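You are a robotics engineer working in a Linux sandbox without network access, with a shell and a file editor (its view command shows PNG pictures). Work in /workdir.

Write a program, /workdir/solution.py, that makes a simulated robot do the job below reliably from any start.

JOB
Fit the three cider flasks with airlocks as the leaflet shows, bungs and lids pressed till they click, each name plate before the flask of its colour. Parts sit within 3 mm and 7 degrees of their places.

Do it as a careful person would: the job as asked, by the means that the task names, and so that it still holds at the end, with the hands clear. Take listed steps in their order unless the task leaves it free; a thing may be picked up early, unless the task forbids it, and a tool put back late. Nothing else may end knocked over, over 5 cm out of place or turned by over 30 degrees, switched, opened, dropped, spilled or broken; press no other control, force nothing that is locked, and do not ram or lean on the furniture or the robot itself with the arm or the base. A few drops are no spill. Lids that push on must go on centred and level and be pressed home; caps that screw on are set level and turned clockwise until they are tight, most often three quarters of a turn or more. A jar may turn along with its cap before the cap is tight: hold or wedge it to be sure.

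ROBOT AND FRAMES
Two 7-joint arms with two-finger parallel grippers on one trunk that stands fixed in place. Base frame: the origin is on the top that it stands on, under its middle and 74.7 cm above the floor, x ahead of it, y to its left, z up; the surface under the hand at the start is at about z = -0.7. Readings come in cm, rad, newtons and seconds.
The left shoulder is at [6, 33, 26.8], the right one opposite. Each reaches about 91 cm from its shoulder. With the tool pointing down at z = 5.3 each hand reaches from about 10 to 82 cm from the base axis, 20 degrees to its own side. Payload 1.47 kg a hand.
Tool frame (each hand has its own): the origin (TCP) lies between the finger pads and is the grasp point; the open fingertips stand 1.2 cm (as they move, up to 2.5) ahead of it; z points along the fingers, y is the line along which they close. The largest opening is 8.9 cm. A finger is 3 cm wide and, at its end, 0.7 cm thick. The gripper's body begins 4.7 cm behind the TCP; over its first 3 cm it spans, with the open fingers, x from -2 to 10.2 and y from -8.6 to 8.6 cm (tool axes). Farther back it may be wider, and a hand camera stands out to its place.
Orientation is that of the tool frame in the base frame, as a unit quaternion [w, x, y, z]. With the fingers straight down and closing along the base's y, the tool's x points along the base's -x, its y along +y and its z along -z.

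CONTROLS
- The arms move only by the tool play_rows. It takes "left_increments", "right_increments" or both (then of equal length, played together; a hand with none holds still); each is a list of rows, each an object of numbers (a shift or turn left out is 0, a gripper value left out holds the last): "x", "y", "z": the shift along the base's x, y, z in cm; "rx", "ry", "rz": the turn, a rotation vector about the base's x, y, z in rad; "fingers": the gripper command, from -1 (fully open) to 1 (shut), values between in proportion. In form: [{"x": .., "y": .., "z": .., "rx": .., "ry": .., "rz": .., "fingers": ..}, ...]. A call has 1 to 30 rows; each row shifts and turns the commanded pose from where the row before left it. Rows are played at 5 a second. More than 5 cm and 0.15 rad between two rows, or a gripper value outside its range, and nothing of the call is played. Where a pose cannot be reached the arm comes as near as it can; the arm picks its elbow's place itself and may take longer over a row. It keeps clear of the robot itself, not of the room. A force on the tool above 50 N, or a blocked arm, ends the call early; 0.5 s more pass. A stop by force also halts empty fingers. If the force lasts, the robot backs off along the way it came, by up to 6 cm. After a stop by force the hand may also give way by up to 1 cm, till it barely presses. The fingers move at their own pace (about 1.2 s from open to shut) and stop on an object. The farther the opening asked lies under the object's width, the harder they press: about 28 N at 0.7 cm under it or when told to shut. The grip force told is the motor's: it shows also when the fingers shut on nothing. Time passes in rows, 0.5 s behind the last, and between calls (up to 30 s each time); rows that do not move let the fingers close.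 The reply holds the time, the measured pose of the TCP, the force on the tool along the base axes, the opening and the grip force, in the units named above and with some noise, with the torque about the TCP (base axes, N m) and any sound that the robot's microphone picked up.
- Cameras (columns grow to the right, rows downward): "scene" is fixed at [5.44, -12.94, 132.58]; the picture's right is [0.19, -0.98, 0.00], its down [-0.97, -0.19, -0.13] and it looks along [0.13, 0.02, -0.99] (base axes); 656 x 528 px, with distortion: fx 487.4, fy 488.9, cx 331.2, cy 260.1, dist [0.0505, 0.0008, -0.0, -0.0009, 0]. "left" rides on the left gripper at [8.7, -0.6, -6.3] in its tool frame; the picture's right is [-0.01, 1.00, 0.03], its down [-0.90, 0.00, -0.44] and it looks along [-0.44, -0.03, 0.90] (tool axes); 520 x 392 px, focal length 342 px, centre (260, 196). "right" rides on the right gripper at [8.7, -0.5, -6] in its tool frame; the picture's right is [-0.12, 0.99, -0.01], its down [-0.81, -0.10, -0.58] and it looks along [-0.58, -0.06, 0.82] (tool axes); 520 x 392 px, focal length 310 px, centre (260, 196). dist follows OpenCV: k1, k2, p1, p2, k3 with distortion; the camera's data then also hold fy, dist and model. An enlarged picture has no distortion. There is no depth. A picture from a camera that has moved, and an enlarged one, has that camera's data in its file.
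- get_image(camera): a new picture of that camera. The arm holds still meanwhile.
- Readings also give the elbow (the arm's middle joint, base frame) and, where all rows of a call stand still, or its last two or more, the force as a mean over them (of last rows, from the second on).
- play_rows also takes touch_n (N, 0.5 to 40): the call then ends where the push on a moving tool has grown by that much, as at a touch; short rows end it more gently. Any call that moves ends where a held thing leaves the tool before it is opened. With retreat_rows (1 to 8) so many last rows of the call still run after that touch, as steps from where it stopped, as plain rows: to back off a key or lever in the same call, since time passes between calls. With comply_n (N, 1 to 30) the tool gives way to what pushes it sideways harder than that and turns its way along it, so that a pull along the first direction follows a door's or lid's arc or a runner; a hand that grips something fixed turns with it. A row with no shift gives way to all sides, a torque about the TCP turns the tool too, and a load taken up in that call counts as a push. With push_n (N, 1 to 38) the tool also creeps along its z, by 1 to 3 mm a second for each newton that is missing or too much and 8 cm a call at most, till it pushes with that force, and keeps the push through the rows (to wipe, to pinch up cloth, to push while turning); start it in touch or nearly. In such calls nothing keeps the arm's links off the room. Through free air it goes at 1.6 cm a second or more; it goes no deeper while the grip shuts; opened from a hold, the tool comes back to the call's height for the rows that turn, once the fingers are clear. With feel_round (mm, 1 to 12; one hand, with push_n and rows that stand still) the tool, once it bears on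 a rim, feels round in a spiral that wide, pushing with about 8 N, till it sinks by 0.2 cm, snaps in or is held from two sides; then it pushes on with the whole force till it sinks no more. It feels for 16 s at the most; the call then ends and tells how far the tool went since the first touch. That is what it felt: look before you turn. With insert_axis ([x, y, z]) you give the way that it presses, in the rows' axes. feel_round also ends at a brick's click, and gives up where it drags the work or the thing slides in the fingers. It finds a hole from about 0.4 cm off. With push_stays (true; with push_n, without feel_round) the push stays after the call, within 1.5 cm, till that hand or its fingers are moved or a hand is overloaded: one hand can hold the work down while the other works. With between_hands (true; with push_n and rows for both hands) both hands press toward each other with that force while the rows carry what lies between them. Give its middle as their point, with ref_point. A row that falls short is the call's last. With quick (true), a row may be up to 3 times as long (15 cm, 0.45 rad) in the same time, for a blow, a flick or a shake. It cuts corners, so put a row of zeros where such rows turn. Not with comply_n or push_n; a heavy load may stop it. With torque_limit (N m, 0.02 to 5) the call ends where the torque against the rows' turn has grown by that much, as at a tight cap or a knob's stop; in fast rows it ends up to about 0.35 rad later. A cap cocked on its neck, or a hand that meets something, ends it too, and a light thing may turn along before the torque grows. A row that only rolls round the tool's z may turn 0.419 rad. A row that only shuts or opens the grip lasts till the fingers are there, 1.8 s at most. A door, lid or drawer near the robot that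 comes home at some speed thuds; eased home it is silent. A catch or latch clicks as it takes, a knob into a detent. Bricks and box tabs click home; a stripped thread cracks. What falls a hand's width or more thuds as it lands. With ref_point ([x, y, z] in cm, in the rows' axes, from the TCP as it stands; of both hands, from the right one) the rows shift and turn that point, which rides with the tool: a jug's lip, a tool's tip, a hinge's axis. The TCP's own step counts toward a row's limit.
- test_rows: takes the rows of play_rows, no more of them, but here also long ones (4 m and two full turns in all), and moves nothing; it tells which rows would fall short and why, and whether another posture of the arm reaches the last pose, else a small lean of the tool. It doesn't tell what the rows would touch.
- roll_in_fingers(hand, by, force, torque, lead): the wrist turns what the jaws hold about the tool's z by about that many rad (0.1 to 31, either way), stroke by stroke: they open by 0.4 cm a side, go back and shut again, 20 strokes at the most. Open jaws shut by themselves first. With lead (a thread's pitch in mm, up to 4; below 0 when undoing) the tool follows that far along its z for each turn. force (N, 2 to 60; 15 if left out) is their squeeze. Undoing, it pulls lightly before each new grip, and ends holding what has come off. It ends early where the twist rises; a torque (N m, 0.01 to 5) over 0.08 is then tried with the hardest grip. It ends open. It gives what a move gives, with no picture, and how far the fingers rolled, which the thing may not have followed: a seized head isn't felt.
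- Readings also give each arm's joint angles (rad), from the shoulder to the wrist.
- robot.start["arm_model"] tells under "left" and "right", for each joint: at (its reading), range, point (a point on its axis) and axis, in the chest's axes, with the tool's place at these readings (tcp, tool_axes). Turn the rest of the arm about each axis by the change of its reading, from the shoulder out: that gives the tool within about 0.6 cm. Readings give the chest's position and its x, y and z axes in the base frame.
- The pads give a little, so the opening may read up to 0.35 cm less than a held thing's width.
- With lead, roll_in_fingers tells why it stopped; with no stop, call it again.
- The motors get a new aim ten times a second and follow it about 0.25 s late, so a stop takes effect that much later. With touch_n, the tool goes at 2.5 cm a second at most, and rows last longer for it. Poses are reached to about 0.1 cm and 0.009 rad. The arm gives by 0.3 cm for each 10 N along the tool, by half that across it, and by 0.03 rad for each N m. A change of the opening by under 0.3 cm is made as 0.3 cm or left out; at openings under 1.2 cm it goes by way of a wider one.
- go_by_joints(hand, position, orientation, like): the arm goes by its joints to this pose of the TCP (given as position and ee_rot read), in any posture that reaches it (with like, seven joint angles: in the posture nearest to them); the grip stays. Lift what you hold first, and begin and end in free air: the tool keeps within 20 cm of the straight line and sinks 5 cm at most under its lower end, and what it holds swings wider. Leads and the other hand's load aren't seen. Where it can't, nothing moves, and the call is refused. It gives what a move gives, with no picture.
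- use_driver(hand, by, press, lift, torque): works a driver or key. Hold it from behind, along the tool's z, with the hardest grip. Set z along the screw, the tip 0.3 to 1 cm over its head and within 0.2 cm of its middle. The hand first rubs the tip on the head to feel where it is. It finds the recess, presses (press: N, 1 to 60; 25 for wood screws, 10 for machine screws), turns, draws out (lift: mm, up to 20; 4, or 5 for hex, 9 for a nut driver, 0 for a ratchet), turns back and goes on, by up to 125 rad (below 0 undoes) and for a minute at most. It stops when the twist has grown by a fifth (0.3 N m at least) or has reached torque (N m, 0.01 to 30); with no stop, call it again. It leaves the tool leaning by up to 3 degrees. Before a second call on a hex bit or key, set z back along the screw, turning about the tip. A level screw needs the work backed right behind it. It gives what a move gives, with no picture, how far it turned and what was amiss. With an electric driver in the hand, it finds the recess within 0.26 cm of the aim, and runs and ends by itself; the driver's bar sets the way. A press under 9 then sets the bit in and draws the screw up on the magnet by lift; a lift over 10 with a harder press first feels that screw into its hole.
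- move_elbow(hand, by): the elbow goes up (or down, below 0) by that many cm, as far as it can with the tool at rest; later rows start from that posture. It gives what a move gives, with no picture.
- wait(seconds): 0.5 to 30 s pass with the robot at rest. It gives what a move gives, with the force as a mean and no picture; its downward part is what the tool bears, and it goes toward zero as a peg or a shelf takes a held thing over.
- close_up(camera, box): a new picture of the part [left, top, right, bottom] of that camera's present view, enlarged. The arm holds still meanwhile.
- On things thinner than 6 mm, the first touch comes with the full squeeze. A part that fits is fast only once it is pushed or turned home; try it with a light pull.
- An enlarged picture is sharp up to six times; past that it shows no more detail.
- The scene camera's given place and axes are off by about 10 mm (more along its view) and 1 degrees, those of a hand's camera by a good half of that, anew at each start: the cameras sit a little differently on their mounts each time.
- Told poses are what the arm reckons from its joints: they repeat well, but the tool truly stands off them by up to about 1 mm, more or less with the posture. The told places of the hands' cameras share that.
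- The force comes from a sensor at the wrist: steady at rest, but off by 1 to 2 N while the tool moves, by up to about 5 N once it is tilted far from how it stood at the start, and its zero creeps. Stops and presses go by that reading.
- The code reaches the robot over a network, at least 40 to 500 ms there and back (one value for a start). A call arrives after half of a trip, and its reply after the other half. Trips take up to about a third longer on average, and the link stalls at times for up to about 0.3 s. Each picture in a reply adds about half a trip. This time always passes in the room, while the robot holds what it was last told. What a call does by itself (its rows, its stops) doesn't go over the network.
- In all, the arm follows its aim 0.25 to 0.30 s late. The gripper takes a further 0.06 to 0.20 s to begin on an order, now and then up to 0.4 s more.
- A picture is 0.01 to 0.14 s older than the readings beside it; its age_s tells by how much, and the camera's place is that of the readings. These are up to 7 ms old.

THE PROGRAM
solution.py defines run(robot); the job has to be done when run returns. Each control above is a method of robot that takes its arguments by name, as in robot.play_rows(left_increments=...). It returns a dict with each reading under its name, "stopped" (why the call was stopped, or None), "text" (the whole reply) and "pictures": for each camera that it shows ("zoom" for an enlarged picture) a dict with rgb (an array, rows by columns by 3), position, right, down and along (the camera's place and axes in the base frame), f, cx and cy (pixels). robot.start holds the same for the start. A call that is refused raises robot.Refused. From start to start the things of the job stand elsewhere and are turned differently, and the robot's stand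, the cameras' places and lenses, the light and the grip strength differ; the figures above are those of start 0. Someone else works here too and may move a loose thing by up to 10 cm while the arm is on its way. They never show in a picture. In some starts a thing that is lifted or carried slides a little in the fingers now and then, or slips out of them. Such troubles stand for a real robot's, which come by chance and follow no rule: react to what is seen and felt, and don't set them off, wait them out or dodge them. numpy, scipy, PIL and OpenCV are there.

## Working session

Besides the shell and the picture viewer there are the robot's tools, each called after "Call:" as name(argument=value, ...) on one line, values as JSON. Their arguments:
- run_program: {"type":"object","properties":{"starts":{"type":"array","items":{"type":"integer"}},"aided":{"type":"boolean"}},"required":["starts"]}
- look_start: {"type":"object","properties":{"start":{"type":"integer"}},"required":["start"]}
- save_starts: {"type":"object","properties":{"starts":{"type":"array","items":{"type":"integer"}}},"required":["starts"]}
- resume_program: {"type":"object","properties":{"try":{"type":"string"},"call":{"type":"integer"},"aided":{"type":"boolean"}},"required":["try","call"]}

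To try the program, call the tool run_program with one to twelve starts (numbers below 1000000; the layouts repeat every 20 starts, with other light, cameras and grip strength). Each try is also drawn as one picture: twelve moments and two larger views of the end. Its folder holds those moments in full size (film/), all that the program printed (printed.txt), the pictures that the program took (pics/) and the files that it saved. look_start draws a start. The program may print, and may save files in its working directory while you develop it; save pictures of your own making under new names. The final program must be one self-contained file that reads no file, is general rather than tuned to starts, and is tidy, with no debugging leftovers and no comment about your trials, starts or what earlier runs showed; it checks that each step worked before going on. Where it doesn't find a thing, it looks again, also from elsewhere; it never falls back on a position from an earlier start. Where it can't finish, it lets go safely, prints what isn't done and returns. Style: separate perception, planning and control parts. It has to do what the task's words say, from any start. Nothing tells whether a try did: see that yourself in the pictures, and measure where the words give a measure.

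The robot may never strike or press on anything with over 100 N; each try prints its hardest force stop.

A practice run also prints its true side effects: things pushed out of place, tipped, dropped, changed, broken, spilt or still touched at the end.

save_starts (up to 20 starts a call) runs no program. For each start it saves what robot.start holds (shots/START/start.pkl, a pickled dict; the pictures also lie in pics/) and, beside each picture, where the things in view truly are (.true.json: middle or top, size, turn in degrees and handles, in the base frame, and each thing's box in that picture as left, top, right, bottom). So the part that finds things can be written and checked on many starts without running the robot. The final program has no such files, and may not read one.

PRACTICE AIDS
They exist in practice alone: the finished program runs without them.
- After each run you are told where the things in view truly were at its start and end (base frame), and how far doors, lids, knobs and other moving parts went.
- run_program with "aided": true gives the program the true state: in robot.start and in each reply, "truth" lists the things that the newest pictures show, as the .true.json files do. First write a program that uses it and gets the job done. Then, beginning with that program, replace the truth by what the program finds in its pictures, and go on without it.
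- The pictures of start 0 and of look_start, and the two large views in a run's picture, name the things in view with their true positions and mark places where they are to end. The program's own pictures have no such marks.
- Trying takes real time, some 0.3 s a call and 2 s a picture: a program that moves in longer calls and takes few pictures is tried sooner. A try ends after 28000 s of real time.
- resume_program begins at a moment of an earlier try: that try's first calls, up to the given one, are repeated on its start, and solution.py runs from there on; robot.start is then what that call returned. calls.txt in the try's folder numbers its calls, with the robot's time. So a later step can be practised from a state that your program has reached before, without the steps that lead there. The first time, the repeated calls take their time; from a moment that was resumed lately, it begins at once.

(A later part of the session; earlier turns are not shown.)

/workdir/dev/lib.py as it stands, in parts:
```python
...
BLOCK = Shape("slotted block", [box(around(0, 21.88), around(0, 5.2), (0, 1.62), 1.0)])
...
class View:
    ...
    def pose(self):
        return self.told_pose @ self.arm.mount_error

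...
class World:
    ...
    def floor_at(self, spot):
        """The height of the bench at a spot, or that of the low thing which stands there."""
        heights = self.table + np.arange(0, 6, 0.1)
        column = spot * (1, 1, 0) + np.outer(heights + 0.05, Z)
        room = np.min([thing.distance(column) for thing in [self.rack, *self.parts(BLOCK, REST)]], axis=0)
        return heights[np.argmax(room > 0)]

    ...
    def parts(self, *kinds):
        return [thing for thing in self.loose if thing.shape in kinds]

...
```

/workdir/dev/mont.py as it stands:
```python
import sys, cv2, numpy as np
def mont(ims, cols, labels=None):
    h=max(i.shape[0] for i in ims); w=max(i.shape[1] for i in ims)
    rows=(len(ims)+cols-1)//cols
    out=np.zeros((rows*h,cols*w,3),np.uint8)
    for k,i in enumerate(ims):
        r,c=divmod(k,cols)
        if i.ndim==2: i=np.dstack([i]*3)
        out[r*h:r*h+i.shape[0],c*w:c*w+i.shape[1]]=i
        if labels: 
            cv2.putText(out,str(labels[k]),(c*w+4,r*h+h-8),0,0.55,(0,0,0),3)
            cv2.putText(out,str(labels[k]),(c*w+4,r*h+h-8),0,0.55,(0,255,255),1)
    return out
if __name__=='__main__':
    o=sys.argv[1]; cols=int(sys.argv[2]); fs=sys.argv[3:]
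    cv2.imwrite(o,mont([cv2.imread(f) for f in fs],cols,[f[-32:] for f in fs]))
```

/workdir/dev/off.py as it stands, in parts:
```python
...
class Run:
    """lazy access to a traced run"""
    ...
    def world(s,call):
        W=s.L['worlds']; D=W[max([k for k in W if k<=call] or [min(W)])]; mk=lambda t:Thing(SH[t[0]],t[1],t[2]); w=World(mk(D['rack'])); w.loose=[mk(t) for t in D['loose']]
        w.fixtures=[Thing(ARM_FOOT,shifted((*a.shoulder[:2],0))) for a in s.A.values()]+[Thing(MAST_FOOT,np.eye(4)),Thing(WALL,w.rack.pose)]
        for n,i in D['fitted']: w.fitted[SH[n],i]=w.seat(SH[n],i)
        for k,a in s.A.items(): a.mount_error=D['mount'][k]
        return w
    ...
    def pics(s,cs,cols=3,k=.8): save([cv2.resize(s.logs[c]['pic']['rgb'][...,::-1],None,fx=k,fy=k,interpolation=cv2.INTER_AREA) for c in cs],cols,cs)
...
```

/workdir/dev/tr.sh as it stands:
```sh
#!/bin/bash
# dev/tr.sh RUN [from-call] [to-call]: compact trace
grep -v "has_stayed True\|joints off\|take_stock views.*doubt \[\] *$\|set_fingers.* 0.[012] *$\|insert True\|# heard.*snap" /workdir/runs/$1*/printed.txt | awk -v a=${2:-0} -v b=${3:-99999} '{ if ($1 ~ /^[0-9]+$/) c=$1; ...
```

View /workdir/tmp/a.jpg

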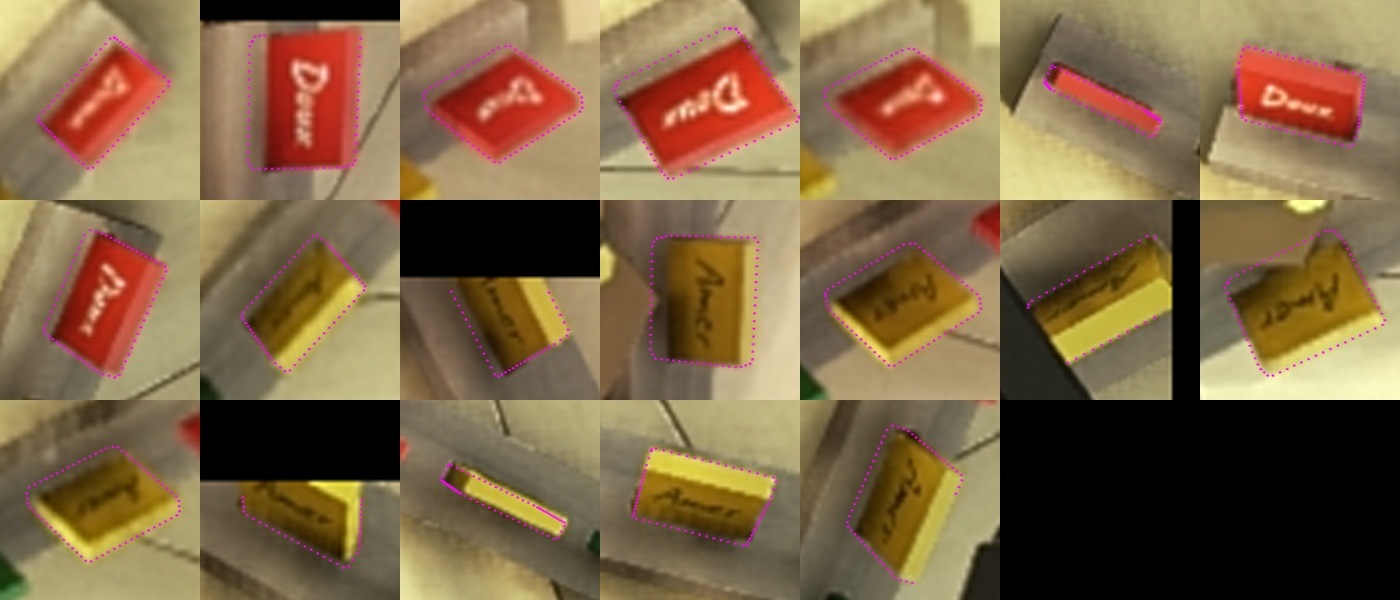

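```bash
cd /workdir/dev; cat > t1.py <<'E'
from off import *
R=Run('042_start132')
w=R.world(79)
print(w.table,w.parts(BLOCK)[0].pose[2,3],w.floor_at(np.array([28.7,-59.4,2.4])))
E
python t1.py; ./tr.sh 042_start121 0 90 | cut -c1-200; ./tr.sh 042_start121 235 420 | cut -c1-200; cat ../runs/042_start121/printed.txt | tail -30 | cut -c1-250
```

```text
-0.43909083394700726 -0.3145306552294385 -0.43909083394700726
 4 8 calibrate [45.46 24.28 -0.84] 0.917 0.62 
 4 8 find_rack rack@[45.46 24.28 7.27]/0 (2s)
 7 18 look_at [45.46 24.28 7.27] 
 9 24 look_at [45.46 24.28 7.27] 
 11 27 look_at [45.46 24.28 7.27] 
 13 29 look_at [45.46 24.28 7.27] 
 17 38 look_at [45.46 24.28 7.27] 
 19 42 look_at [45.46 24.28 7.27] 
 22 47 look_at [45.46 24.28 7.27] 
 24 51 look_at [45.46 24.28 7.27] 
 24 51 calibrate [45.48 24.66 -1.05] 0.929 0.63 
 24 51 match_plates [red yellow green] 
 24 51 take_stock views 10 missing [('red', 1), ('green', 1), ('cup', 2)] doubt [green@[19.42 3.54 1.68]/0 red@[26.06 6.53 1.68]/0] (44s)
 26 85 look_at [19.42 3.54 1.68] 
 26 85 take_stock views 11 missing [('cup', 2)] doubt [] (14s)
 29 107 look_at [84.85 87.72 -0.05] 
 29 107 take_stock views 12 missing [('cup', 1)] doubt [] (11s)
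 # refused go_by_joints it found no way there; nothing moved
 36 134 look_at [-28.73 20.46 -0.05] 
 36 134 take_stock views 13 missing [('cup', 1)] doubt [] (11s)
 41 163 look_at [118.48 30.93 -0.05] 
 41 163 take_stock views 14 missing [('cup', 1)] doubt [] (11s)
 41 163 look_at [125.61 18.88 -0.05] [] 
 41 163 take_stock views 14 missing [('cup', 1)] doubt [] (11s)
 47 198 look_at [-14.47 -3.63 -0.05] 
 47 198 take_stock views 15 missing [('cup', 1)] doubt [] (11s)
 52 219 look_at [100.07 50.24 -0.05] 
 52 219 take_stock views 16 missing [] doubt [] (11s)
 58 250 sink 6.0 -> 0.28 c0 
 60 254 calibrate [45.46 24.65 -0.77] 0.924 0.61 
 60 254 ==== left yellow@[12.97 0.45 1.97]/0 w4.5 tilt 23->23 seat True (3s)
 64 264 follow_up yellow@[13.45 0.35 1.97]/0 err[0.35 -0.15 0.07]/0 s0.69 l0.36
 66 268 has_stayed False 
Setback: the yellow has been moved.
 72 282 look_at [13.45 0.35 1.23] 
 74 289 look_at [13.45 0.35 1.23] 
 74 289 ==== right yellow@[13.23 0.42 1.96]/0 w0.7 tilt 38->38 seat True (3s)
 78 300 follow_up yellow@[13.26 0.43 1.96]/0 err[0.16 -0.07 0.06]/0 s1.00 l0.62
 83 310 set_fingers -0.46 -> 0.76 27.6 
 238 612 find_held moved [0.27 -0.01 -0.35] 0.0deg err[0.09 -0.02 0.44]/1 
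 238 612 rack_offset [-0.13 -0.06 0.07] 
 241 618 sink 4.0 -> 1.00 c2 
 242 620 sink 8.0 -> 0.41 c2 
 244 641 sink 28.0 -> -0.80 c3 
 248 648 ==== left cup@[86.62 63.55 2.87]/0 w3.9 tilt 45->45 seat True 
 254 660 follow_up cup@[86.58 63.84 2.87]/0 err[0.08 0.34 0.07]/0 s1.00 l0.56
 256 664 has_stayed False 
Setback: the cup has been moved.
 260 672 look_at [86.58 63.84 1.23] 
 262 675 look_at [86.58 63.84 1.23] 
 262 675 ==== left cup@[92.17 47.91 2.87]/0 w3.9 tilt 45->45 seat True 
 266 684 follow_up cup@[92.13 48.14 2.87]/0 err[0.03 0.34 0.07]/0 s1.00 l0.62
 271 695 set_fingers 3.06 -> 3.72 17.1 
 279 709 find_held moved [0.11 -0.33 0.31] 4.4deg err[-0.04 -0.52 0.]/1 
 279 709 rack_offset [0.11 -0.02 0.42] 
 281 711 find_held moved [0.03 0. -0.03] 0.1deg err[-0.01 -0.52 0.]/4 
 281 711 rack_offset [0.03 -0.11 0.18] 
 284 717 sink 4.0 -> 2.11 c3 
 285 718 sink 8.0 -> 2.10 c3 
 286 736 insert False c3 
 290 740 find_held moved [-0.07 -0.01 -0.02] 0.2deg err[-0.06 -0.5 -0.24]/0 
 290 740 rack_offset [0.11 -0.06 0.34] 
 292 742 find_held moved [-0.06 -0.01 0.08] 0.0deg err[-0.03 -0.42 -0.4]/3 
 292 742 rack_offset [0.09 -0.08 0.3] 
 295 748 sink 4.0 -> 1.63 c3 
 296 749 sink 8.0 -> 1.63 c3 
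 # stop 297 stopped in row 10 (left hand): it sank and bears again, or is held from two sides
 298 761 sink 12 -> -0.01 c3 
 302 765 rack_offset [0.1 -0.07 0.33] 
 302 765 find_seated [-0.11 -0.1 -0.]/0 err[-0.01 -0.22 0.05]/0 
 303 768 ==== left cup@[55.73 42.56 2.87]/0 w3.9 tilt 0->0 seat True 
 307 774 follow_up cup@[55.78 42.22 2.87]/0 err[0.18 -0.28 0.07]/0 s1.00 l0.40
 312 786 set_fingers 3.06 -> 3.67 16.5 
 319 796 find_held moved [-0.12 -0.36 0.27] 0.3deg err[0.26 -0.2 -0.17]/0 
 319 796 rack_offset [0.03 -0.24 -0.14] 
 322 803 sink 4.0 -> -0.16 c3 
 323 805 sink 12 -> -0.02 c3 
 327 809 rack_offset [-0. -0.17 -0.23] 
 327 809 find_seated [0.01 0.02 -0.]/0 err[0.13 -0.08 0.05]/0 
 328 812 ==== None (2s)
 330 818 look_at [93.8 56.92 1.23] 
 332 820 look_at [93.8 56.92 1.23] 
 332 820 take_stock views 2 missing [] doubt [] (2s)
 332 820 ==== None (2s)
 334 826 look_at [93.68 56.91 1.23] 
 336 828 look_at [93.68 56.91 1.23] 
 336 828 take_stock views 2 missing [] doubt [] (2s)
 336 828 ==== left bell@[65.86 57.98 0.9]/0 w2.3 tilt 0->0 seat True 
 340 839 follow_up bell@[65.8 58.62 0.9]/0 err[0. 0.32 0.]/0 s1.00 l0.50
 345 850 set_fingers 1.60 -> 2.29 21.6 
 352 860 find_held moved [-0.09 -0.32 0.2] 0.2deg err[0.13 0.35 -0.12]/1 
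 352 860 rack_offset [0.13 0.31 0.] 
 366 880 centre [0.03 0. -0.07] 
 370 885 rack_offset [0.13 0.3 0.] 
 370 885 find_seated [0.12 -0.04 0.]/0 err[0.12 -0.05 0.04]/0 
 371 887 ==== left bell@[73.08 31.8 0.9]/0 w2.3 tilt 0->0 seat True 
 375 894 follow_up bell@[73.13 31.96 0.9]/0 err[0.23 0.06 0.]/0 s1.00 l0.51
 380 905 set_fingers 1.60 -> 2.29 22.1 
 387 916 find_held moved [-0.1 -0.32 0.23] 0.2deg err[0.21 0.23 -0.17]/0 
 387 916 rack_offset [0.19 0.18 0.] 
 395 929 centre [-0.04 -0.01 0.06] 
 399 933 rack_offset [0.19 0.14 0.] 
 399 933 find_seated [-0. -0.08 0.]/0 err[0.13 -0.08 0.04]/0 
 400 935 ==== left lid@[63.3 9.42 0.39]/0 w4.0 tilt 0->0 seat True 
 404 942 follow_up lid@[63.44 9.6 0.39]/0 err[0.34 0. -0.01]/0 s1.00 l0.46
 409 952 set_fingers 2.50 -> 3.99 28.4 
 416 963 find_held moved [-0.12 -0.31 0.23] 0.1deg err[0.34 0.07 -0.18]/1 
 416 963 rack_offset [0.24 0.07 0.] 
 420 969 centre [0.01 -0.02 0.06] 
 401  937 set_fingers 5.30 -> 5.31 0.0 
 404  942 follow_up lid@[63.44  9.6   0.39]/0 err[ 0.34  0.   -0.01]/0 share 1.00 like 0.46 losses 4 
 406  947 has_stayed True 
 409  952 set_fingers 2.50 -> 3.99 28.4 
 416  963 find_held moved [-0.12 -0.31  0.23] 0.1deg err[ 0.34  0.07 -0.18]/1 
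 416  963 rack_offset [0.24 0.07 0.  ] 
 420  969 centre [ 0.01 -0.02  0.06] 
 420  969 insert True clicks 3 
 421  971 set_fingers 4.70 -> 4.68 0.0 
 423  974 set_fingers 1.50 -> 1.51 0.0 
  # heard 425 snap
 425  979 sink 40 -> 0.00 side [ 0.02 -0.12] clicks 4 
 425  979 press_home None clicks 4 
 429  984 next_transfer ======== left lid@[46.49 -3.61  0.39]/0 w4.0 tilt 0->0 seat True 
 430  986 set_fingers 5.30 -> 5.27 0.0 
 433  992 follow_up lid@[46.66 -3.53  0.39]/0 err[ 0.26 -0.13 -0.01]/0 share 1.00 like 0.50 losses 4 
 435  997 has_stayed True 
 438 1003 set_fingers 2.50 -> 3.93 27.7 
 445 1013 find_held moved [-0.11 -0.31  0.2 ] 0.1deg err[ 0.34  0.07 -0.19]/0 
 445 1013 rack_offset [0.24 0.08 0.  ] 
 455 1026 centre [-0.02 -0.02  0.02] 
 455 1026 insert True clicks 4 
 456 1028 set_fingers 4.70 -> 4.72 0.1 
 458 1031 set_fingers 1.50 -> 1.51 0.1 
  # heard 460 snap
 460 1037 sink 40 -> -0.08 side [0.1  0.03] clicks 5 
 460 1037 press_home None clicks 5 
  # joints off 465 left [-0.64  0.01 -0.01  1.27  0.    1.75 -0.47] [-0.26  0.01 -0.39  1.28  0.    1.75 -0.48] None
Not done: the cup of the right flask, the bell of the right flask, the lid of the right flask.
  # calls 466 pics 74 sim 1047 robot wall 1209 own 215
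```

```bash
cd /workdir; sed -n 1,260p src/30_planning.py
```

```text
# ======================================================================================
# Planning: free space and the ways through it
# ======================================================================================

CRUISE_LEVEL = 31.0  # over the table; nothing on it is taller, and all long moves stay above it
CRUISE_SLACK = 0.3  # how far from their limits the joints stay in long moves
WORK_SLACK = 0.12
LOOK_BACK = 9.5  # how far the hand stands off to see past its fingers
HAND_MARGIN = 0.25
LINK_MARGIN = 1.5
SELF_MARGIN = 2.5  # the robot stops an arm that comes nearer to itself
FAR = 5.0  # clearances are not told apart beyond this


def gaps(spheres, others):
    """The least distance between two sets of spheres, for each of many pairs of sets."""
    here, there = spheres[..., :3], others[..., :3]
    squares = (length(here) ** 2)[..., None] + (length(there) ** 2)[..., None, :]
    apart = np.sqrt(np.maximum(squares - 2 * here @ np.swapaxes(there, -1, -2), 0))
    return (apart - spheres[..., 3:] - others[..., None, :, 3]).min(axis=(-1, -2))


def lookout(arm, heading, pitch):
    """A high, compact posture, turned inward by heading, its camera tipped outward by pitch."""
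    shoulder, elbow = -0.1, 1.0
    wrist = np.pi - shoulder - elbow - np.radians(pitch) + np.arcsin(arm.mount[0, 2])
    return np.array([np.radians(heading), shoulder, 0, elbow, 0, wrist, 0])


@dataclass(eq=False)
class Visit:
    """A way down from cruise level: by a pose to look from, and one straight above the goal."""

    arm: Arm
    entry_posture: np.ndarray
    entry: np.ndarray
    look: np.ndarray
    above: np.ndarray
    goal: np.ndarray
    cost: float

    def moved(self, motion):
        return replace(self, look=motion @ self.look, above=motion @ self.above, goal=motion @ self.goal)


class Space:
    """The room that one arm has, with its fingers at one or more openings and perhaps a load."""

    def __init__(self, world, arm, other_arm, openings, load=None, ignore=()):
        self.arm, self.table, self.things = arm, world.table, world.things(but=ignore)
        self.hand = np.vstack([hand_spheres(opening, arm.mount) for opening in np.atleast_1d(openings)])
        self.load = np.pad(load.corners, ((0, 0), (0, 1))) if load else np.empty((0, 4))
        self.load = self.load[::1 + len(self.load) // 30]
        self.robot = np.vstack([MAST - (0, 0, 0, SELF_MARGIN - LINK_MARGIN), other_arm])
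        self.things += [Thing(ARM_GUARD, thing.pose) for thing in self.things if thing.shape is ARM_FOOT]

    def from_things(self, spheres):
        centres, radii = spheres[..., :3].reshape(-1, 3), spheres[..., 3].ravel()
        clear = np.full(len(centres), FAR)
        for thing in self.things:
            near = np.flatnonzero(length(centres - thing.middle) < thing.radius + radii + FAR)
            if len(near):
                clear[near] = np.minimum(clear[near], thing.distance(centres[near]) - radii[near])
        return clear.reshape(spheres.shape[:-1]).min(axis=-1, initial=FAR)

    def height(self, spheres):
        return (spheres[..., 2] - spheres[..., 3]).min(axis=-1) - self.table

    def hand_room(self, tools):
        """The clearance that the hand has to spare at each tool pose."""
        hand = carried_spheres(tools, self.hand)
        return np.minimum(self.from_things(hand) - HAND_MARGIN, FAR * self.height(hand))

    def laden_hand(self, tools):
        return carried_spheres(tools, np.vstack([self.hand, self.load]))

    def laden_room(self, tools):
        return self.from_things(self.laden_hand(tools)) - HAND_MARGIN

    def arm_room(self, postures):
        """The clearance that the links have to spare, and the whole arm from the robot itself."""
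        links, hand = self.arm.link_spheres(postures), self.laden_hand(self.arm.tool_at(postures))
        joints = np.concatenate([[joint] * len(row) for joint, row in LINKS])
        moving = links[:, joints > 0]
        own = np.min([gaps(hand, links[:, joints < 5]), gaps(links[:, joints > 3], links[:, joints < 2]),
                      gaps(hand, self.robot), gaps(moving, self.robot)], axis=0)
        return np.minimum(own - SELF_MARGIN, np.minimum(self.from_things(moving), self.height(moving)) - LINK_MARGIN)

    def cruise_room(self, postures):
        """As arm_room, for a hand and forearm that also have to stay above the cruise level."""
        forearm = self.arm.link_spheres(postures)[:, -11:]
        outer = np.concatenate([self.laden_hand(self.arm.tool_at(postures)), forearm], axis=1)
        return np.min([self.arm_room(postures) - 1.0, self.from_things(outer) - LINK_MARGIN,
                       self.height(outer) - CRUISE_LEVEL], axis=0)

    def effort(self, postures, start):
        """How awkward each posture is, and how far from a start."""
        travel = np.abs(postures - start) @ (0.25, 0.15, 0.25, 0.1, 0.2, 0.1, 0.08)
        twist = 0.3 * np.abs(postures[:, [2, 4]]).sum(axis=1) + 3 * ramp(postures[:, 1], -0.7, -1.4)
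        strain = ramp(self.arm.slack(postures), 0.7, 0.0) + 2 * ramp(postures[:, 3], 1.0, 0.4)
        return travel + twist + strain + sum(4 * ramp(length(postures - bad), 0.9, 0.3) for bad in self.arm.shunned)

    def stand_offs(self, tools, distance):
        """For each tool pose, one farther back along the fingers, swerving if need be, and the room on the way."""
        backs, room = tools.copy(), np.full(len(tools), -FAR)
        for swerve in (0, 0.3 * Y, -0.3 * Y, 0.4 * X, -0.4 * X):
            tight = np.flatnonzero(room < 0.5)
            if len(tight):
                ends = tools[tight] @ shifted(distance * (swerve - Z))
                gained = self.laden_room(np.linspace(tools[tight], ends, 6)[1:]).min(axis=0)
                better = gained > room[tight] + 0.1
                backs[tight[better]], room[tight[better]] = ends[better], gained[better]
        return backs, room

    def visit(self, tools, lift, start):
        """The easiest visit to any of some tool poses, or None."""
        tools = tools[self.hand_room(tools) > 0]
        if not len(tools):
            return None
        aboves = shifted(lift * Z) @ tools
        looks, room = self.stand_offs(aboves, LOOK_BACK - lift)
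        room = np.minimum(room, self.hand_room(np.linspace(tools, aboves, 3)).min(axis=0))
        free = np.flatnonzero(room > 0)
        postures, index = self.arm.solve(tools[free], swivels=16)
        index = free[index]
        costs = self.effort(postures, start) + ramp(room, 1.0, 0.0)[index]
        order = np.argsort(costs)[:150]
        order = order[(self.arm.slack(postures[order]) > WORK_SLACK) & (self.arm_room(postures[order]) > 0)]
        for _ in range(min(len(order), 6)):
            best, which = order[0], index[order[0]]
            way_out = self.way_out(postures[best], tools[which], aboves[which], looks[which])
            if way_out:
                entry, posture = way_out
                cost = (costs[best] + self.effort(posture[None], start)[0]) / 2
                return Visit(self.arm, posture, entry, looks[which], aboves[which], tools[which], cost)
            order = order[length(postures[order] - postures[best]) > 0.5]
            if not len(order):
                break
        return None

    def followed(self, posture, poses):
        """The posture at the end of a row of tool poses, if the arm has room all along it."""
        postures = self.arm.follow(posture, poses)
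        if postures is None or self.arm.slack(postures).min() < WORK_SLACK or self.arm_room(postures).min() < 0:
            return None
        return postures[-1] if np.abs(np.diff([posture, *postures], axis=0)).max() < 0.4 else None

    def way_out(self, posture, goal, above, look):
        """A tool pose at cruise level that straight moves lead to from a goal, and the posture there."""
        posture = self.followed(posture, straight_line(goal, above, 3.0) + straight_line(above, look, 3.0))
        if posture is None:
            return None
        outward = unit((look[:3, 3] - self.arm.shoulder) * (1, 1, 0))
        rise = max(CRUISE_LEVEL + 1.0 - self.height(self.laden_hand(look)), 0.0)
        for out, aside in ((0, 0), (-10, 0), (12, 0), (-20, 0), (22, 0), (8, 20), (8, -20), (-8, 28), (-8, -28)):
            entry = shifted(out * outward + aside * np.cross(Z, outward) + rise * Z) @ look
            poses = np.array(straight_line(look, entry, 3.0))
            if self.laden_room(poses).min() > HAND_MARGIN:
                end = self.followed(posture, poses)
                if end is not None and self.cruises(end[None])[0]:
                    return entry, end
        return None

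    def at_ease(self, postures):
        """Whether each posture keeps well away from the joints' limits and from a stretched elbow."""
        return (self.arm.slack(postures) > CRUISE_SLACK) & (postures[..., 1] > -1.1) & (postures[..., 3] > 0.75)

    def cruises(self, postures):
        """Whether each posture is fit to begin or end a long move."""
        return self.at_ease(postures) & (self.cruise_room(postures) > 0)

    def viewpoints(self, target, direction, distance, upward=np.zeros(3)):
        """Postures at cruise level, best first, from which the camera sees a target.

        They are near the wanted direction and distance, with the picture's top towards upward.
        """
        dome = [np.cos(lean) * Z + np.sin(lean) * level_direction(full_circle(10)) for lean in (0.2, 0.5, 0.8)]
        rays = np.vstack([unit(direction + 1e-3), *dome])
        eyes = target + distance * np.vstack([rays, 1.25 * rays])
        blocked = np.any([thing.hides(target, eyes) & (thing.distance(target[None]) > 1) for thing in self.things], 0)
        x, y, z = unit(target - eyes).T
        aimed = shifted(eyes) @ turned(Z, np.arctan2(y, x)) @ turned(Y, np.arccos(z))
        cameras = (aimed[:, None] @ turned(Z, full_circle(12))).reshape(-1, 4, 4)
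        tools = cameras @ inverse(self.arm.mount)
        astray = 5 * length(rays - rays[0])
        costs = np.repeat(np.concatenate([astray, astray + 0.6]) + 3 * blocked, 12)
        costs += cameras[:, :3, 1] @ upward + 2 * ramp(tools[:, 2, 2], -0.7, 0.0)
        costs += 10 * (self.height(self.laden_hand(tools)) < CRUISE_LEVEL)
        postures, index = self.arm.solve(tools, swivels=8)
        postures = postures[np.argsort(costs[index] + self.effort(postures, self.arm.posture))[:400]]
        postures = postures[self.cruises(postures)]
        eyes = (self.arm.tool_at(postures) @ self.arm.mount)[:, :3, 3]
        sights = np.insert(np.linspace(eyes, target, 12, axis=1)[:, 3:], 3, 4.0, axis=2)
        hidden = np.minimum(gaps(sights, self.arm.link_spheres(postures)), gaps(sights, self.robot)) < 0
        return postures[np.argsort(hidden, kind="stable")]

    def detours(self, start, goal, count=500):
        """Postures at cruise level by way of which a joint motion might go, the nearest first."""
        chance, tucked = np.random.default_rng(0), lookout(self.arm, 0, -15)
        tucked[[0, 6]] = (start + goal)[[0, 6]] / 2
        vias = chance.dirichlet((1, 1, 0.5), count) @ [start, goal, tucked]
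        vias += np.linspace(0, 1.2, count)[:, None] * chance.normal(size=(count, 7))
        vias = vias[self.cruises(vias)]
        return vias[np.argsort(length(vias - start) ** 2 + length(vias - goal) ** 2)]

    def routes(self, start, goal):
        """Rows of postures from start to goal with free joint motions between them, the most direct first."""
        def is_free(here, there):
            sweep = np.linspace(here, there, 2 + int(np.abs(there - here).max() / 0.08))
            return self.cruise_room(sweep).min() >= needed

        needed = min(0.0, self.cruise_room(np.array([start, goal])).min() - 0.2)
        if is_free(start, goal):
            yield self.stops(start, goal)
        firsts, lasts = [], []
        for via in self.detours(start, goal):
            chains = []
            if is_free(start, via):
                firsts.append(via)
                chains = [[via, last] for last in lasts]
            if is_free(via, goal):
                lasts.append(via)
                chains = [[via] if first is via else [first, via] for first in firsts]
            for chain in sorted(chains, key=lambda chain: length(chain[-1] - chain[0]))[:4]:
                if is_free(chain[0], chain[-1]):
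                    yield [stop for leg in itertools.pairwise([start, *chain, goal]) for stop in self.stops(*leg)]
                    break

    def stops(self, start, goal):
        """Cuts a joint motion into pieces in which the tool stays near the straight line."""
        shares = np.linspace(0, 1, 9)
        for count in range(1, 8):
            stops = np.linspace(start, goal, count + 1)
            track = self.arm.tool_at(np.linspace(stops[:-1], stops[1:], len(shares)))[..., :3, 3]
            chord = track[0] + shares[:, None, None] * (track[-1] - track[0])
            sag = np.minimum(track[0], track[-1])[:, 2] - track[..., 2]
            if length(track - chord).max() < 14 and sag.max() < 3:
                break
        return list(stops[1:])


def parking(world, arm):
    """The lookout that is turned as far outward as the wall allows."""
    postures = np.array([lookout(arm, heading, -15) for heading in range(50, -81, -10)])
    room = Space(world, arm, MAST, FULL_OPENING).cruise_room(postures)
    best = np.argmax(np.minimum(room, 0))
    return postures[best + np.cumprod(room[best + 1:] > 0).sum()]


def working_space(world, arms, arm, openings, **details):
    """The room that an arm has while the other one is parked."""
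    other = arms[arm is arms[0]]
    return Space(world, arm, other.spheres(other.parking), openings, **details)


# ======================================================================================
# Planning: grasps and transfers
# ======================================================================================

PICK_PLAY = 1.3  # how much wider than a part the fingers open to come down on it
```

```bash
cd /workdir; sed -n 260,500p src/30_planning.py; cat src/15_robot.py
```

```text
PICK_PLAY = 1.3  # how much wider than a part the fingers open to come down on it
PLACE_PLAY = 0.7  # and to leave it
LOWEST_GRIP = 0.3  # how near to the table they come


@dataclass(eq=False)
class Grasp:
    """A tool pose in the frame of a part, and the part's width there."""

    pose: np.ndarray
    width: float
    cost: float


@dataclass(eq=False)
class Transfer:
    """How one arm takes a part to its seat or, if there is none, to another place on the bench."""

    part: Thing
    grasp: Grasp
    pick: Visit
    place: Visit
    seat: Thing = None

    @property
    def cost(self):
        return self.grasp.cost + self.pick.cost + self.place.cost


def fingertip_place(grip, scale, lean, reach):
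    """Where in a part's xz plane the fingertips come, so that no corner of them is more than reach past its axis."""
    x, z = PAD_WIDTH * (2 * lean / np.pi - 0.5) - grip.aside, grip.low * scale
    if reach < FAR:
        x = min(x, reach - PAD_WIDTH * np.cos(lean))
        z = max(z + min(x, 0) * np.tan(lean), LOWEST_GRIP)
    return np.array([x, 0, z]) + PAD_WIDTH / 2 * np.array([np.cos(lean), 0, np.sin(lean)])


def grasps(part):
    """Ways to hold a part, the tool leaning about the line along which it closes; the easiest come first.

    They come from the part's top, unless it stands on that.
    """
    kind, found = part.shape, []
    frame, grips, reaches, widest = np.eye(4), kind.grips, [FAR], kind.solids[0].corners
    if not is_upright(part):
        grips = [grip for grip in grips if grip.width > 0.95 * np.ptp(widest[:, 0])]
        reaches = [widest[:, 1].max() * part.scale - LOWEST_GRIP]
    if part.pose[2, 2] < -0.5:
        frame = shifted(kind.height * part.scale * Z) @ turned(X, np.pi)
        grips = [Grip(grips[0].width, kind.height - widest[:, 2].max() + LOWEST_GRIP, np.pi / 2)]
    elif 0.6 < reaches[0] < FAR:
        reaches.append(0.6)
    tilts = np.radians(np.linspace(-90, 90, 13 if kind.is_round else 25))
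    for grip, tilt, reach in itertools.product(grips, tilts, reaches):
        lean, width = abs(tilt), grip.width * part.scale
        tip = fingertip_place(grip, part.scale, lean, reach) * (np.sign(tilt), 1, 1)
        pose = turned(Z, grip.spin) @ shifted(tip) @ turned(Y, np.pi - tilt) @ shifted(-fingertip(width) * Z)
        low_camera = max(tilt, 0) * (6 if width < EDGE_ON_WIDTH else 1.5)
        cost = 0.5 * lean + 1.2 * lean ** 2 + low_camera + grip.cost + (reach < reaches[0])
        found.append(Grasp(frame @ pose, width, cost))
    return sorted(found, key=lambda grasp: grasp.cost)


def closings(part):
    """A part's widths, each with the frames about its widest solid whose y runs across it there, more or less level."""
    kind = part.shape
    frame = part.pose @ shifted(part.scale * kind.solids[0].frame[:3, 3])
    ends = part.pose @ shifted(part.scale * kind.middle) @ turned(X, [-np.pi / 2, np.pi / 2])
    spins = [full_circle(24)] if kind.is_round else [full_circle(2), full_circle(2) + np.pi / 2]
    for frames in [frame @ turned(Z, spin) for spin in spins] + [ends]:
        width = np.ptp(part.corners @ frames[0, :3, 1])
        frames = frames[np.abs(frames[:, 2, 1]) < 0.45]
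        if len(frames) and width + PICK_PLAY < FULL_OPENING:
            yield width, frames


def pinches(part, bite):
    """A part's widths, each with many tool poses in which the pads reach over it by at least some bite."""
    solid, floor = part.shape.solids[0], part.corners[:, 2].min() + LOWEST_GRIP
    core = np.mgrid[-1:1:5j, -1:1:5j, -1:1:5j].reshape(3, -1).T * solid.half * (Z if solid.is_round else 1)
    core = np.unique(part.to_world(carried(solid.frame, core)), axis=0)
    offsets = [(x, 0, z) for x in (0, -0.6, 0.6, -1.2, 1.2, -2.6, 2.6) for z in (1.0, 0.4, -0.6, -1.5)]
    for width, frames in closings(part):
        tips = (frames[:, None, None] @ turned(Y, full_circle(24))[:, None] @ shifted(offsets)).reshape(-1, 4, 4)
        tips = tips[tips[:, 2, 2] < -0.2]
        lowest = tips[:, 2, 3] - np.abs(tips[:, 2, :2]) @ (PAD_WIDTH / 2, (width + PICK_PLAY) / 2 + 0.7)
        tips = tips @ shifted(np.outer(np.maximum(floor - lowest, 0) / tips[:, 2, 2], Z))
        x, _, z = carried(inverse(tips), core).T
        tips = tips[np.minimum(PAD_WIDTH / 2 - np.abs(x), -z).max(axis=0) > bite]
        yield width, np.random.default_rng(0).permutation(tips)[:800] @ shifted(-fingertip(width) * Z)


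def spun(part):
    """The poses that all put a part in the same place; in one of them its y is level."""
    if not part.shape.is_round:
        return part.pose @ turned(Z, full_circle(2))
    return part.pose @ turned(Z, np.arctan2(part.pose[2, 1], part.pose[2, 0]) + full_circle(24))


def nearest_spin(part, other):
    """Of the poses that put a part in the same place, the one nearest to the pose of another."""
    relative = inverse(part.pose) @ other.pose
    spin = np.arctan2(relative[1, 0] - relative[0, 1], relative[0, 0] + relative[1, 1])
    return part.pose @ turned(Z, spin if part.shape.is_round else np.pi * np.round(spin / np.pi))


def free_spots(world, arms):
    """Roomy places on the bench within easy reach, the best first."""
    spots = world.bench_grid(4.0).reshape(-1, 3)
    room = np.min([thing.distance(spots) for thing in world.things()] + [length(spots) - 10], axis=0)
    reaches = np.array([length((spots - arm.shoulder)[:, :2]) for arm in arms])
    awkward = ramp(reaches, 60, 85) + ramp(reaches, 35, 15)
    costs = awkward.mean(axis=0) + 2 * awkward.min(axis=0)
    costs += 3 * ramp(room, 14, 4) + length(spots - world.rack.middle) / 60
    for _ in range(8):
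        best = spots[np.argmin(costs + 100 * (room < 6))]
        costs[length(spots - best) < 12] = np.inf
        yield best


def bench_visits(world, arms, opening, height):
    """Visits that bring upright fingers to a height over free places on the bench."""
    upright = turned(Z, full_circle(12)) @ turned(Y, np.pi)
    for spot in free_spots(world, arms):
        tools = shifted(spot + (height + fingertip(opening)) * Z) @ upright
        for arm in sorted(arms, key=lambda arm: length(arm.shoulder - world.rack.middle)):
            if visit := working_space(world, arms, arm, opening).visit(tools, 1.0, arm.posture):
                yield visit


class Planner:
    """Plans how one part is moved."""

    def __init__(self, world, arms, part):
        self.world, self.arms, self.part = world, arms, part
        self.holds = [(arm, grasp) for grasp in grasps(part) for arm in arms]
        self.pick_here = cache(lambda arm, grasp: self.pick(arm, grasp, spun(part)))

    def visit(self, arm, grasp, poses, play, lift, start):
        load, openings = replace(self.part, pose=inverse(grasp.pose)), (grasp.width, grasp.width + play)
        space = working_space(self.world, self.arms, arm, openings, load=load, ignore=[self.part])
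        return space.visit(poses @ grasp.pose, lift, start)

    def pick(self, arm, grasp, poses):
        on_table = self.part.corners[:, 2].min() < self.world.table + 1 and self.part.shape.is_round
        return self.visit(arm, grasp, poses, PICK_PLAY, 0.8 + (0 if on_table else self.part.shape.depth), arm.posture)

    def place(self, arm, grasp, poses, start):
        return self.visit(arm, grasp, poses, PLACE_PLAY, self.part.shape.depth + 1.3, start)

    def transfer(self, poses):
        """The easiest way to take the part to any of some poses in one grasp, or None."""
        best = None
        for arm, grasp in self.holds:
            if best and grasp.cost + 1.0 > best.cost:
                break
            pick = self.pick_here(arm, grasp)
            place = pick and self.place(arm, grasp, poses, pick.entry_posture)
            if place and (not best or grasp.cost + pick.cost + place.cost < best.cost):
                best = Transfer(self.part, grasp, pick, place)
        return best

    def to_seat(self, seat):
        transfer = self.transfer(shifted(seat.shape.let_go * Z) @ spun(seat))
        return transfer and replace(transfer, seat=seat)

    def seating_grasps(self, seat):
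        """The easiest few arms and grasps with which the part could be put into a seat."""
        poses = shifted(seat.shape.let_go * Z) @ spun(seat)
        able = ((arm, grasp) for grasp in grasps(seat) for arm in self.arms
                if self.place(arm, grasp, poses, arm.posture))
        return list(itertools.islice(able, 3))

    def to_bench(self, attitude, onward):
        """A transfer that rests the part on the bench so that one of some arms and grasps can take it on, or None."""
        if not any(self.pick_here(arm, grasp) for arm, grasp in self.holds):
            return None
        rested = resting(self.part.shape, self.part.scale, attitude, 0.0)
        for spot in free_spots(self.world.without(self.part), self.arms):
            poses = shifted(spot) @ turned(Z, full_circle(12)) @ rested.pose
            handy = [spun(replace(rested, pose=pose))[::2] for pose in poses
                     if any(self.pick(arm, grasp, pose[None]) for arm, grasp in onward)]
            if handy and (transfer := self.transfer(np.vstack(handy))):
                return transfer
        return None

    def towards(self, seat):
        """The first transfer on the part's way to a seat: it is stood up or, failing that, laid on its side."""
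        kind, onward = seat.shape, self.seating_grasps(seat)
        lying = resting(kind, seat.scale, turned(Y if kind.is_round else -X, np.radians(kind.tilts[0])), 0.0)
        righting = [grasp for grasp in grasps(lying) if 0.4 < -grasp.pose[2, 2] < 0.8]
        return onward and (self.to_bench(np.eye(4), onward)
                           or self.to_bench(lying.pose, list(itertools.product(self.arms, righting))))

    def into_the_open(self):
        """A transfer that takes the part out of a tight place by whatever can be got hold of, or None."""
        part = self.part
        rested = resting(part.shape, part.scale, part.pose, 0.0)
        for bite, arm in itertools.product((0.9, 0.3), self.arms):
            for width, tools in pinches(part, bite):
                space = working_space(self.world, self.arms, arm, (width, width + PICK_PLAY), ignore=[part])
                pick = space.visit(tools, 0.8, arm.posture)
                for spot in free_spots(self.world.without(part), self.arms) if pick else ():
                    grasp = Grasp(inverse(part.pose) @ pick.goal, width, 0.0)
                    poses = shifted(spot) @ turned(Z, full_circle(12)) @ rested.pose
                    if place := self.place(arm, grasp, poses, pick.entry_posture):
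                        return Transfer(part, grasp, pick, place)
        return None


def next_transfer(world, arms, seat):
    """What to move next so as to fill a seat: a part for it, straight or by way of the bench, or a part in its way."""
    def plans():
        yield from (Planner(world, arms, part).to_seat(seat) for part in parts)
        yield from (Planner(world, arms, part).towards(seat) for part in parts)
        for part, other in itertools.product(parts, world.parts(*AIRLOCK)):
            if other is not part and length(other.middle - [part.middle, seat.middle]).min() < 15:
                unhindered = Planner(world.without(other), arms, part)
                if unhindered.to_seat(seat) or unhindered.towards(seat):
                    yield Planner(world, arms, other).to_bench(np.eye(4), [(arm, grasps(other)[0]) for arm in arms])
        for planner in (Planner(world, arms, part) for part in parts):
            yield planner.seating_grasps(seat) and planner.into_the_open()

    parts = sorted(world.parts(seat.shape), key=lambda part: world.rack.to_local(part.middle)[0])
    parts = [part for part in parts if length(part.middle - seat.middle) < 4] or parts
    return next(filter(None, plans()), None)


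# ======================================================================================
# Models: the robot
# ======================================================================================

FULL_OPENING = 8.88
PAD_WIDTH = 3.1
PAD_GIVE = 0.19  # how much less than the width of a held part the opening reads
EDGE_ON_WIDTH = 1.5  # of a held part that is thinner than this, the camera sees only an edge


def beads(start, end, radius, count):
    """A row of spheres, each a centre and a radius."""
    return np.column_stack([np.linspace(start, end, count), np.full(count, radius)])


# The links of the right arm, pointing straight up, from its shoulder; each with the joint before it.
# The left arm is its mirror image.
LINKS = (
    (0, beads((0, 0, -8), (0, 0, -4), 5.2, 2)),
    (0, beads((0, 0, 0), (0, 0, 0), 6.2, 1)),
    (0, beads((0, 3.5, -3.5), (0, 3.5, -3.5), 5.0, 1)),
    (1, beads((0, 6.5, 0), (0, 7.5, 9), 5.0, 3)),
    (1, beads((0, 4.5, 12), (0, 0, 18), 5.0, 3)),
    (2, beads((0.5, 0, 23), (5.25, 1, 29.3), 4.9, 3)),
    (3, beads((5.25, -3, 29.3), (5.25, -7, 29.3), 4.9, 2)),
    (3, beads((1, -7, 32), (-2.5, -2, 41), 4.9, 3)),
    (4, beads((-2.5, 0, 45), (-2.5, 0, 49), 4.5, 2)),
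    (4, beads((-2.5, -4, 54), (-2.5, -6, 63.5), 4.0, 3)),
    (5, beads((-2.5, -2, 63.5), (-2.5, 1, 63.5), 4.4, 2)),
    (5, beads((-10.1, 0, 62), (-10.1, 0, 71), 4.4, 4)),
)
MAST = np.vstack([beads((-2, 0, 14), (-14, 0, 72), 3.0, 16), beads((-14, 0, 80), (-14, 0, 80), 8.5, 1)])
MAST_FOOT = Shape("foot of the mast", [drum(11.2, (-1, 4.0)), drum(9.0, (4.0, 9.0)),
                                       box((-16.0, 7.5), around(0, 5.6), (8.2, 11.4))])
ARM_FOOT = Shape("foot of an arm", [box((-9.6, 8.3), around(0, 13.4), (-1, 0)), drum(12.6, (0, 1.6)),
                                    drum(9.8, (1.6, 17.0)), box((-11.0, 0), around(0, 5.0), (0, 8.0))])
# The robot lets no hand come nearer to the foot of an arm than this.
ARM_GUARD = Shape("guard", [drum(13.5, (-1, 10.5), x=1.9), drum(14.8, (-1, 19.0))])


def finger_swing(opening):
    """The angle of the parallel links that carry a finger."""
    return np.arcsin((opening / 2 - 0.9) / 5.5)


def fingertip(opening):
    """How far the fingertips stand ahead of the TCP."""
    return 5.5 * np.cos(finger_swing(opening)) - 3.0


def finger_shape(opening):
    """The two fingers in the tool frame."""
    half, tip = opening / 2, fingertip(opening)
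    solids = []
    for side in (-1, 1):
        solids.append(box(around(0, PAD_WIDTH), (side * half, side * (half + 0.7)), (tip - 4.6, tip)))
        solids.append(box(around(0, 1.8), (side * (half + 0.1), side * (half + 1.35)), (tip - 5.4, tip - 0.9)))
    return Shape("fingers", solids)


def hand_spheres(opening, mount):
    """Spheres that cover the gripper and its camera, in the tool frame."""
    half, tip, swing = opening / 2, fingertip(opening), finger_swing(opening) + 0.5
    knuckle = np.array([0, 3.5 + 4.7 * np.sin(swing), 4.7 * np.cos(swing) - 9.1])
    side = np.vstack(
        [beads((x, half + 0.35, tip - 0.35), (x, half + 0.35, tip - 4.2), 0.37, 5) for x in (-1.2, 1.2)]
        + [beads((0, half + 0.35, tip - 0.35), (0, half + 0.35, tip - 0.35), 0.37, 1),
           beads((0, half + 0.7, tip - 1.5), (0, half + 0.7, tip - 3.5), 0.7, 3),
           beads((0, half + 1.1, tip - 4.6), (0, half + 2.6, tip - 6.1), 0.9, 2),
           beads(knuckle, (0, 3.5, -9.1), 0.8, 4),
           beads((0, 2.6, -7.2), (0, 2.6, -9.5), 2.6, 2)])
    lens = carried(mount, (0, 0, -2.3))
    return np.vstack([side, side * (1, -1, 1, 1),
                      beads((0, 0, -7.0), (0, 0, -7.0), 2.5, 1),
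                      beads((0, 0, -11.5), (0, 0, -17), 4.2, 3),
                      beads((-3.7, 0, -9.5), (-3.7, 0, -10.3), 2.1, 2),
                      beads(lens, lens, 2.5, 1),
                      beads((4.5, 0, -11.7), (7.5, 0, -9.8), 0.9, 3)])


def carried_spheres(pose, spheres):
    centres = carried(pose, spheres[:, :3])
    return np.concatenate([centres, np.broadcast_to(spheres[:, 3:], centres.shape[:-1] + (1,))], axis=-1)


def camera_pose(picture):
    return from_axes([picture["right"], picture["down"], picture["along"]], picture["position"])


class Arm:
    """The kinematics of an arm, its camera's mount and its latest readings."""

    def __init__(self, side, start):
        self.side = side
        self.read(start)
        model, chest = start["arm_model"][side], np.array(start["chest position"])
        self.lowest, self.highest = np.transpose(model["range"])
        undone, axes, pivots = np.eye(4), [], []
        for point, axis, angle in zip(model["point"], model["axis"], model["at"]):
            pivots.append(carried(undone, chest + point))
            axes.append(unit(undone[:3, :3] @ axis))
            undone = shifted(pivots[-1]) @ turned(axes[-1], -angle) @ shifted(-pivots[-1]) @ undone
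        self.axes, self.pivots, self.shoulder = np.array(axes), np.array(pivots), pivots[0]
        self.senses = np.sign(self.axes.sum(axis=1))
        self.upright_tool = undone @ from_axes(model["tool_axes"], chest + model["tcp"])
        self.twists = np.zeros((7, 4, 4))
        self.twists[:, :3, :3] = np.cross(np.eye(3), self.axes[:, None])
        self.twists[:, :3, 3] = np.cross(self.pivots, self.axes)
        self.mount = inverse(self.tool) @ camera_pose(start["pictures"][side])
        self.mount_error = np.eye(4)
        self.parking = self.posture
        self.shunned = []  # postures in which a step has lately failed
        self.way_back = []  # the tool poses by which it has come down from cruise level
        self.load = None  # the part in its fingers, in the tool frame

    def read(self, reply):
        w, x, y, z = reply[f"{self.side}_ee_rot"]
        turn = Rotation.from_quat([x, y, z, w]).as_rotvec()
        self.tool = shifted(reply[f"{self.side}_position"]) @ turned(turn)
        self.posture = np.array(reply[f"{self.side}_joint angles"])
        self.opening = float(np.clip(reply[f"{self.side}_gripper_width"], 0, FULL_OPENING))
        self.is_gripping = reply[f"{self.side}_gripper_force"] > 4 and self.opening > 0.3

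    @property
    def heading(self):
        """How far inward the hand stands from straight ahead of the shoulder, in degrees."""
        x, y, _ = self.tool[:3, 3] - self.shoulder
        return np.degrees(np.arctan2(y, x)) * self.senses[0]

    def frames(self, postures):
        """How each link is displaced from where it is when the arm points straight up."""
        angles = np.asarray(postures)[..., None, None]
        frames = np.eye(4) + np.sin(angles) * self.twists + (1 - np.cos(angles)) * (self.twists @ self.twists)
        for joint in range(1, 7):
            frames[..., joint, :, :] = frames[..., joint - 1, :, :] @ frames[..., joint, :, :]
        return frames

    def tool_at(self, postures):
        return self.frames(postures)[..., 6, :, :] @ self.upright_tool

    def link_spheres(self, postures):
        frames = self.frames(postures) @ shifted(self.shoulder)
        mirror = (1, self.senses[0], 1, 1)
        return np.concatenate([carried_spheres(frames[..., joint, :, :], row * mirror) for joint, row in LINKS], -2)

    def spheres(self, posture):
        hand = carried_spheres(self.tool_at(posture), hand_spheres(self.opening, self.mount))
        return np.vstack([self.link_spheres(posture), hand])

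    def slack(self, postures):
        """How far the joint nearest to the end of its range is from it."""
        return np.minimum(postures - self.lowest, self.highest - postures).min(axis=-1)

    def follow(self, posture, poses):
        """The postures of least joint motion along tool poses, or None if one is out of reach."""
        postures = []
        for pose in poses:
            for _ in range(8):
                frames = self.frames(posture)
                tool = frames[6] @ self.upright_tool
                shift, turn = difference(tool, pose)
                error = np.concatenate([shift / 30, turn])
                if length(error) < 2e-3:
                    break
                axes = np.einsum("jab,jb->ja", frames[:, :3, :3], self.axes)
                pivots = np.einsum("jab,jb->ja", frames[:, :3, :3], self.pivots) + frames[:, :3, 3]
                rates = np.hstack([np.cross(axes, tool[:3, 3] - pivots) / 30, axes])
                step = rates @ np.linalg.solve(rates.T @ rates + 1e-3 * np.eye(6), error)
                posture = posture + step / max(1.0, np.abs(step).max() / 0.15)
            else:
                return None
            postures.append(posture)
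        return np.array(postures)

    def solve(self, poses, swivels=24):
        """Postures that reach tool poses, each with the index of its pose.

        The last joint is sampled; the other six then follow in closed form.
        """
        upper, fore = self.pivots[3] - self.shoulder, self.pivots[4] - self.pivots[3]
        hands = np.asarray(poses) @ inverse(self.upright_tool)
        x, y, _ = (carried(inverse(hands), self.shoulder) - self.pivots[6]).T
        index, swivel, wrist_side, shoulder_side = (
            grid.ravel() for grid in np.meshgrid(np.arange(len(hands)), full_circle(swivels), (-1, 1), (-1, 1)))
        q7 = swivel - np.arctan2(y, x)[index]
        wrists = hands[index] @ shifted(self.pivots[6]) @ turned(Z, -q7) @ shifted(-self.pivots[6])
        span = carried(wrists, self.pivots[4]) - self.shoulder
        bend = (length(span) ** 2 - upper @ upper - fore @ fore) / (2 * length(upper) * length(fore))
        q4 = np.arctan2(upper[0], upper[2]) - np.arctan2(fore[0], fore[2]) + np.arccos(np.clip(bend, -1, 1))
        in_forearm = carried(turned(Y, -q4), upper) + fore
        x, y, z = np.einsum("nba,nb->an", wrists[:, :3, :3], span)
        lean = in_forearm[:, 2] / np.hypot(x, z)
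        q6 = wrist_side * np.arccos(np.clip(lean, -1, 1)) - np.arctan2(x, z)
        q5 = np.arctan2(0, in_forearm[:, 0]) - np.arctan2(y, x * np.cos(q6) + z * np.sin(q6))
        rest = wrists @ turned(Y, -q6) @ turned(Z, -q5) @ turned(Y, -q4)
        q1 = np.arctan2(shoulder_side * rest[:, 1, 2], shoulder_side * rest[:, 0, 2])
        q2 = shoulder_side * np.arccos(np.clip(rest[:, 2, 2], -1, 1))
        q3 = np.arctan2(shoulder_side * rest[:, 2, 1], -shoulder_side * rest[:, 2, 0])
        postures = wrapped(np.column_stack([q1, q2, q3, q4, q5, q6, q7]) * self.senses)
        valid = (np.abs(bend) < 1) & (np.abs(lean) < 1) & (self.slack(postures) > 0)
        return postures[valid], index[valid]
```

```bash
cd /workdir/dev; cat > t1.py <<'E'
from off import *
R=Run('042_start121')
for c in (254,256,260,262,330):
    print(c,[(t['centre'],t['tilt']) for t in R.logs[c]['truth'] if 'cup' in t['name']])
R.pics([254,256,260,330],2,.8)
E
python t1.py
```

```text
254 [([55.6, 42.5, 2.8], 0), ([92.1, 47.8, 2.8], 0), ([86.5, 63.5, 2.8], 0)]
256 [([55.6, 42.5, 2.8], 0), ([92.1, 47.8, 2.8], 0), ([93.6, 56.8, 1.2], 90)]
260 [([55.6, 42.5, 2.8], 0), ([92.1, 47.8, 2.8], 0), ([93.6, 56.8, 1.2], 90)]
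262 [([55.6, 42.5, 2.8], 0), ([92.1, 47.8, 2.8], 0), ([93.6, 56.8, 1.2], 90)]
330 [([56.6, 28.4, 18.2], 0), ([46.7, 22.5, 18.2], 0), ([93.6, 56.8, 1.2], 90)]
```

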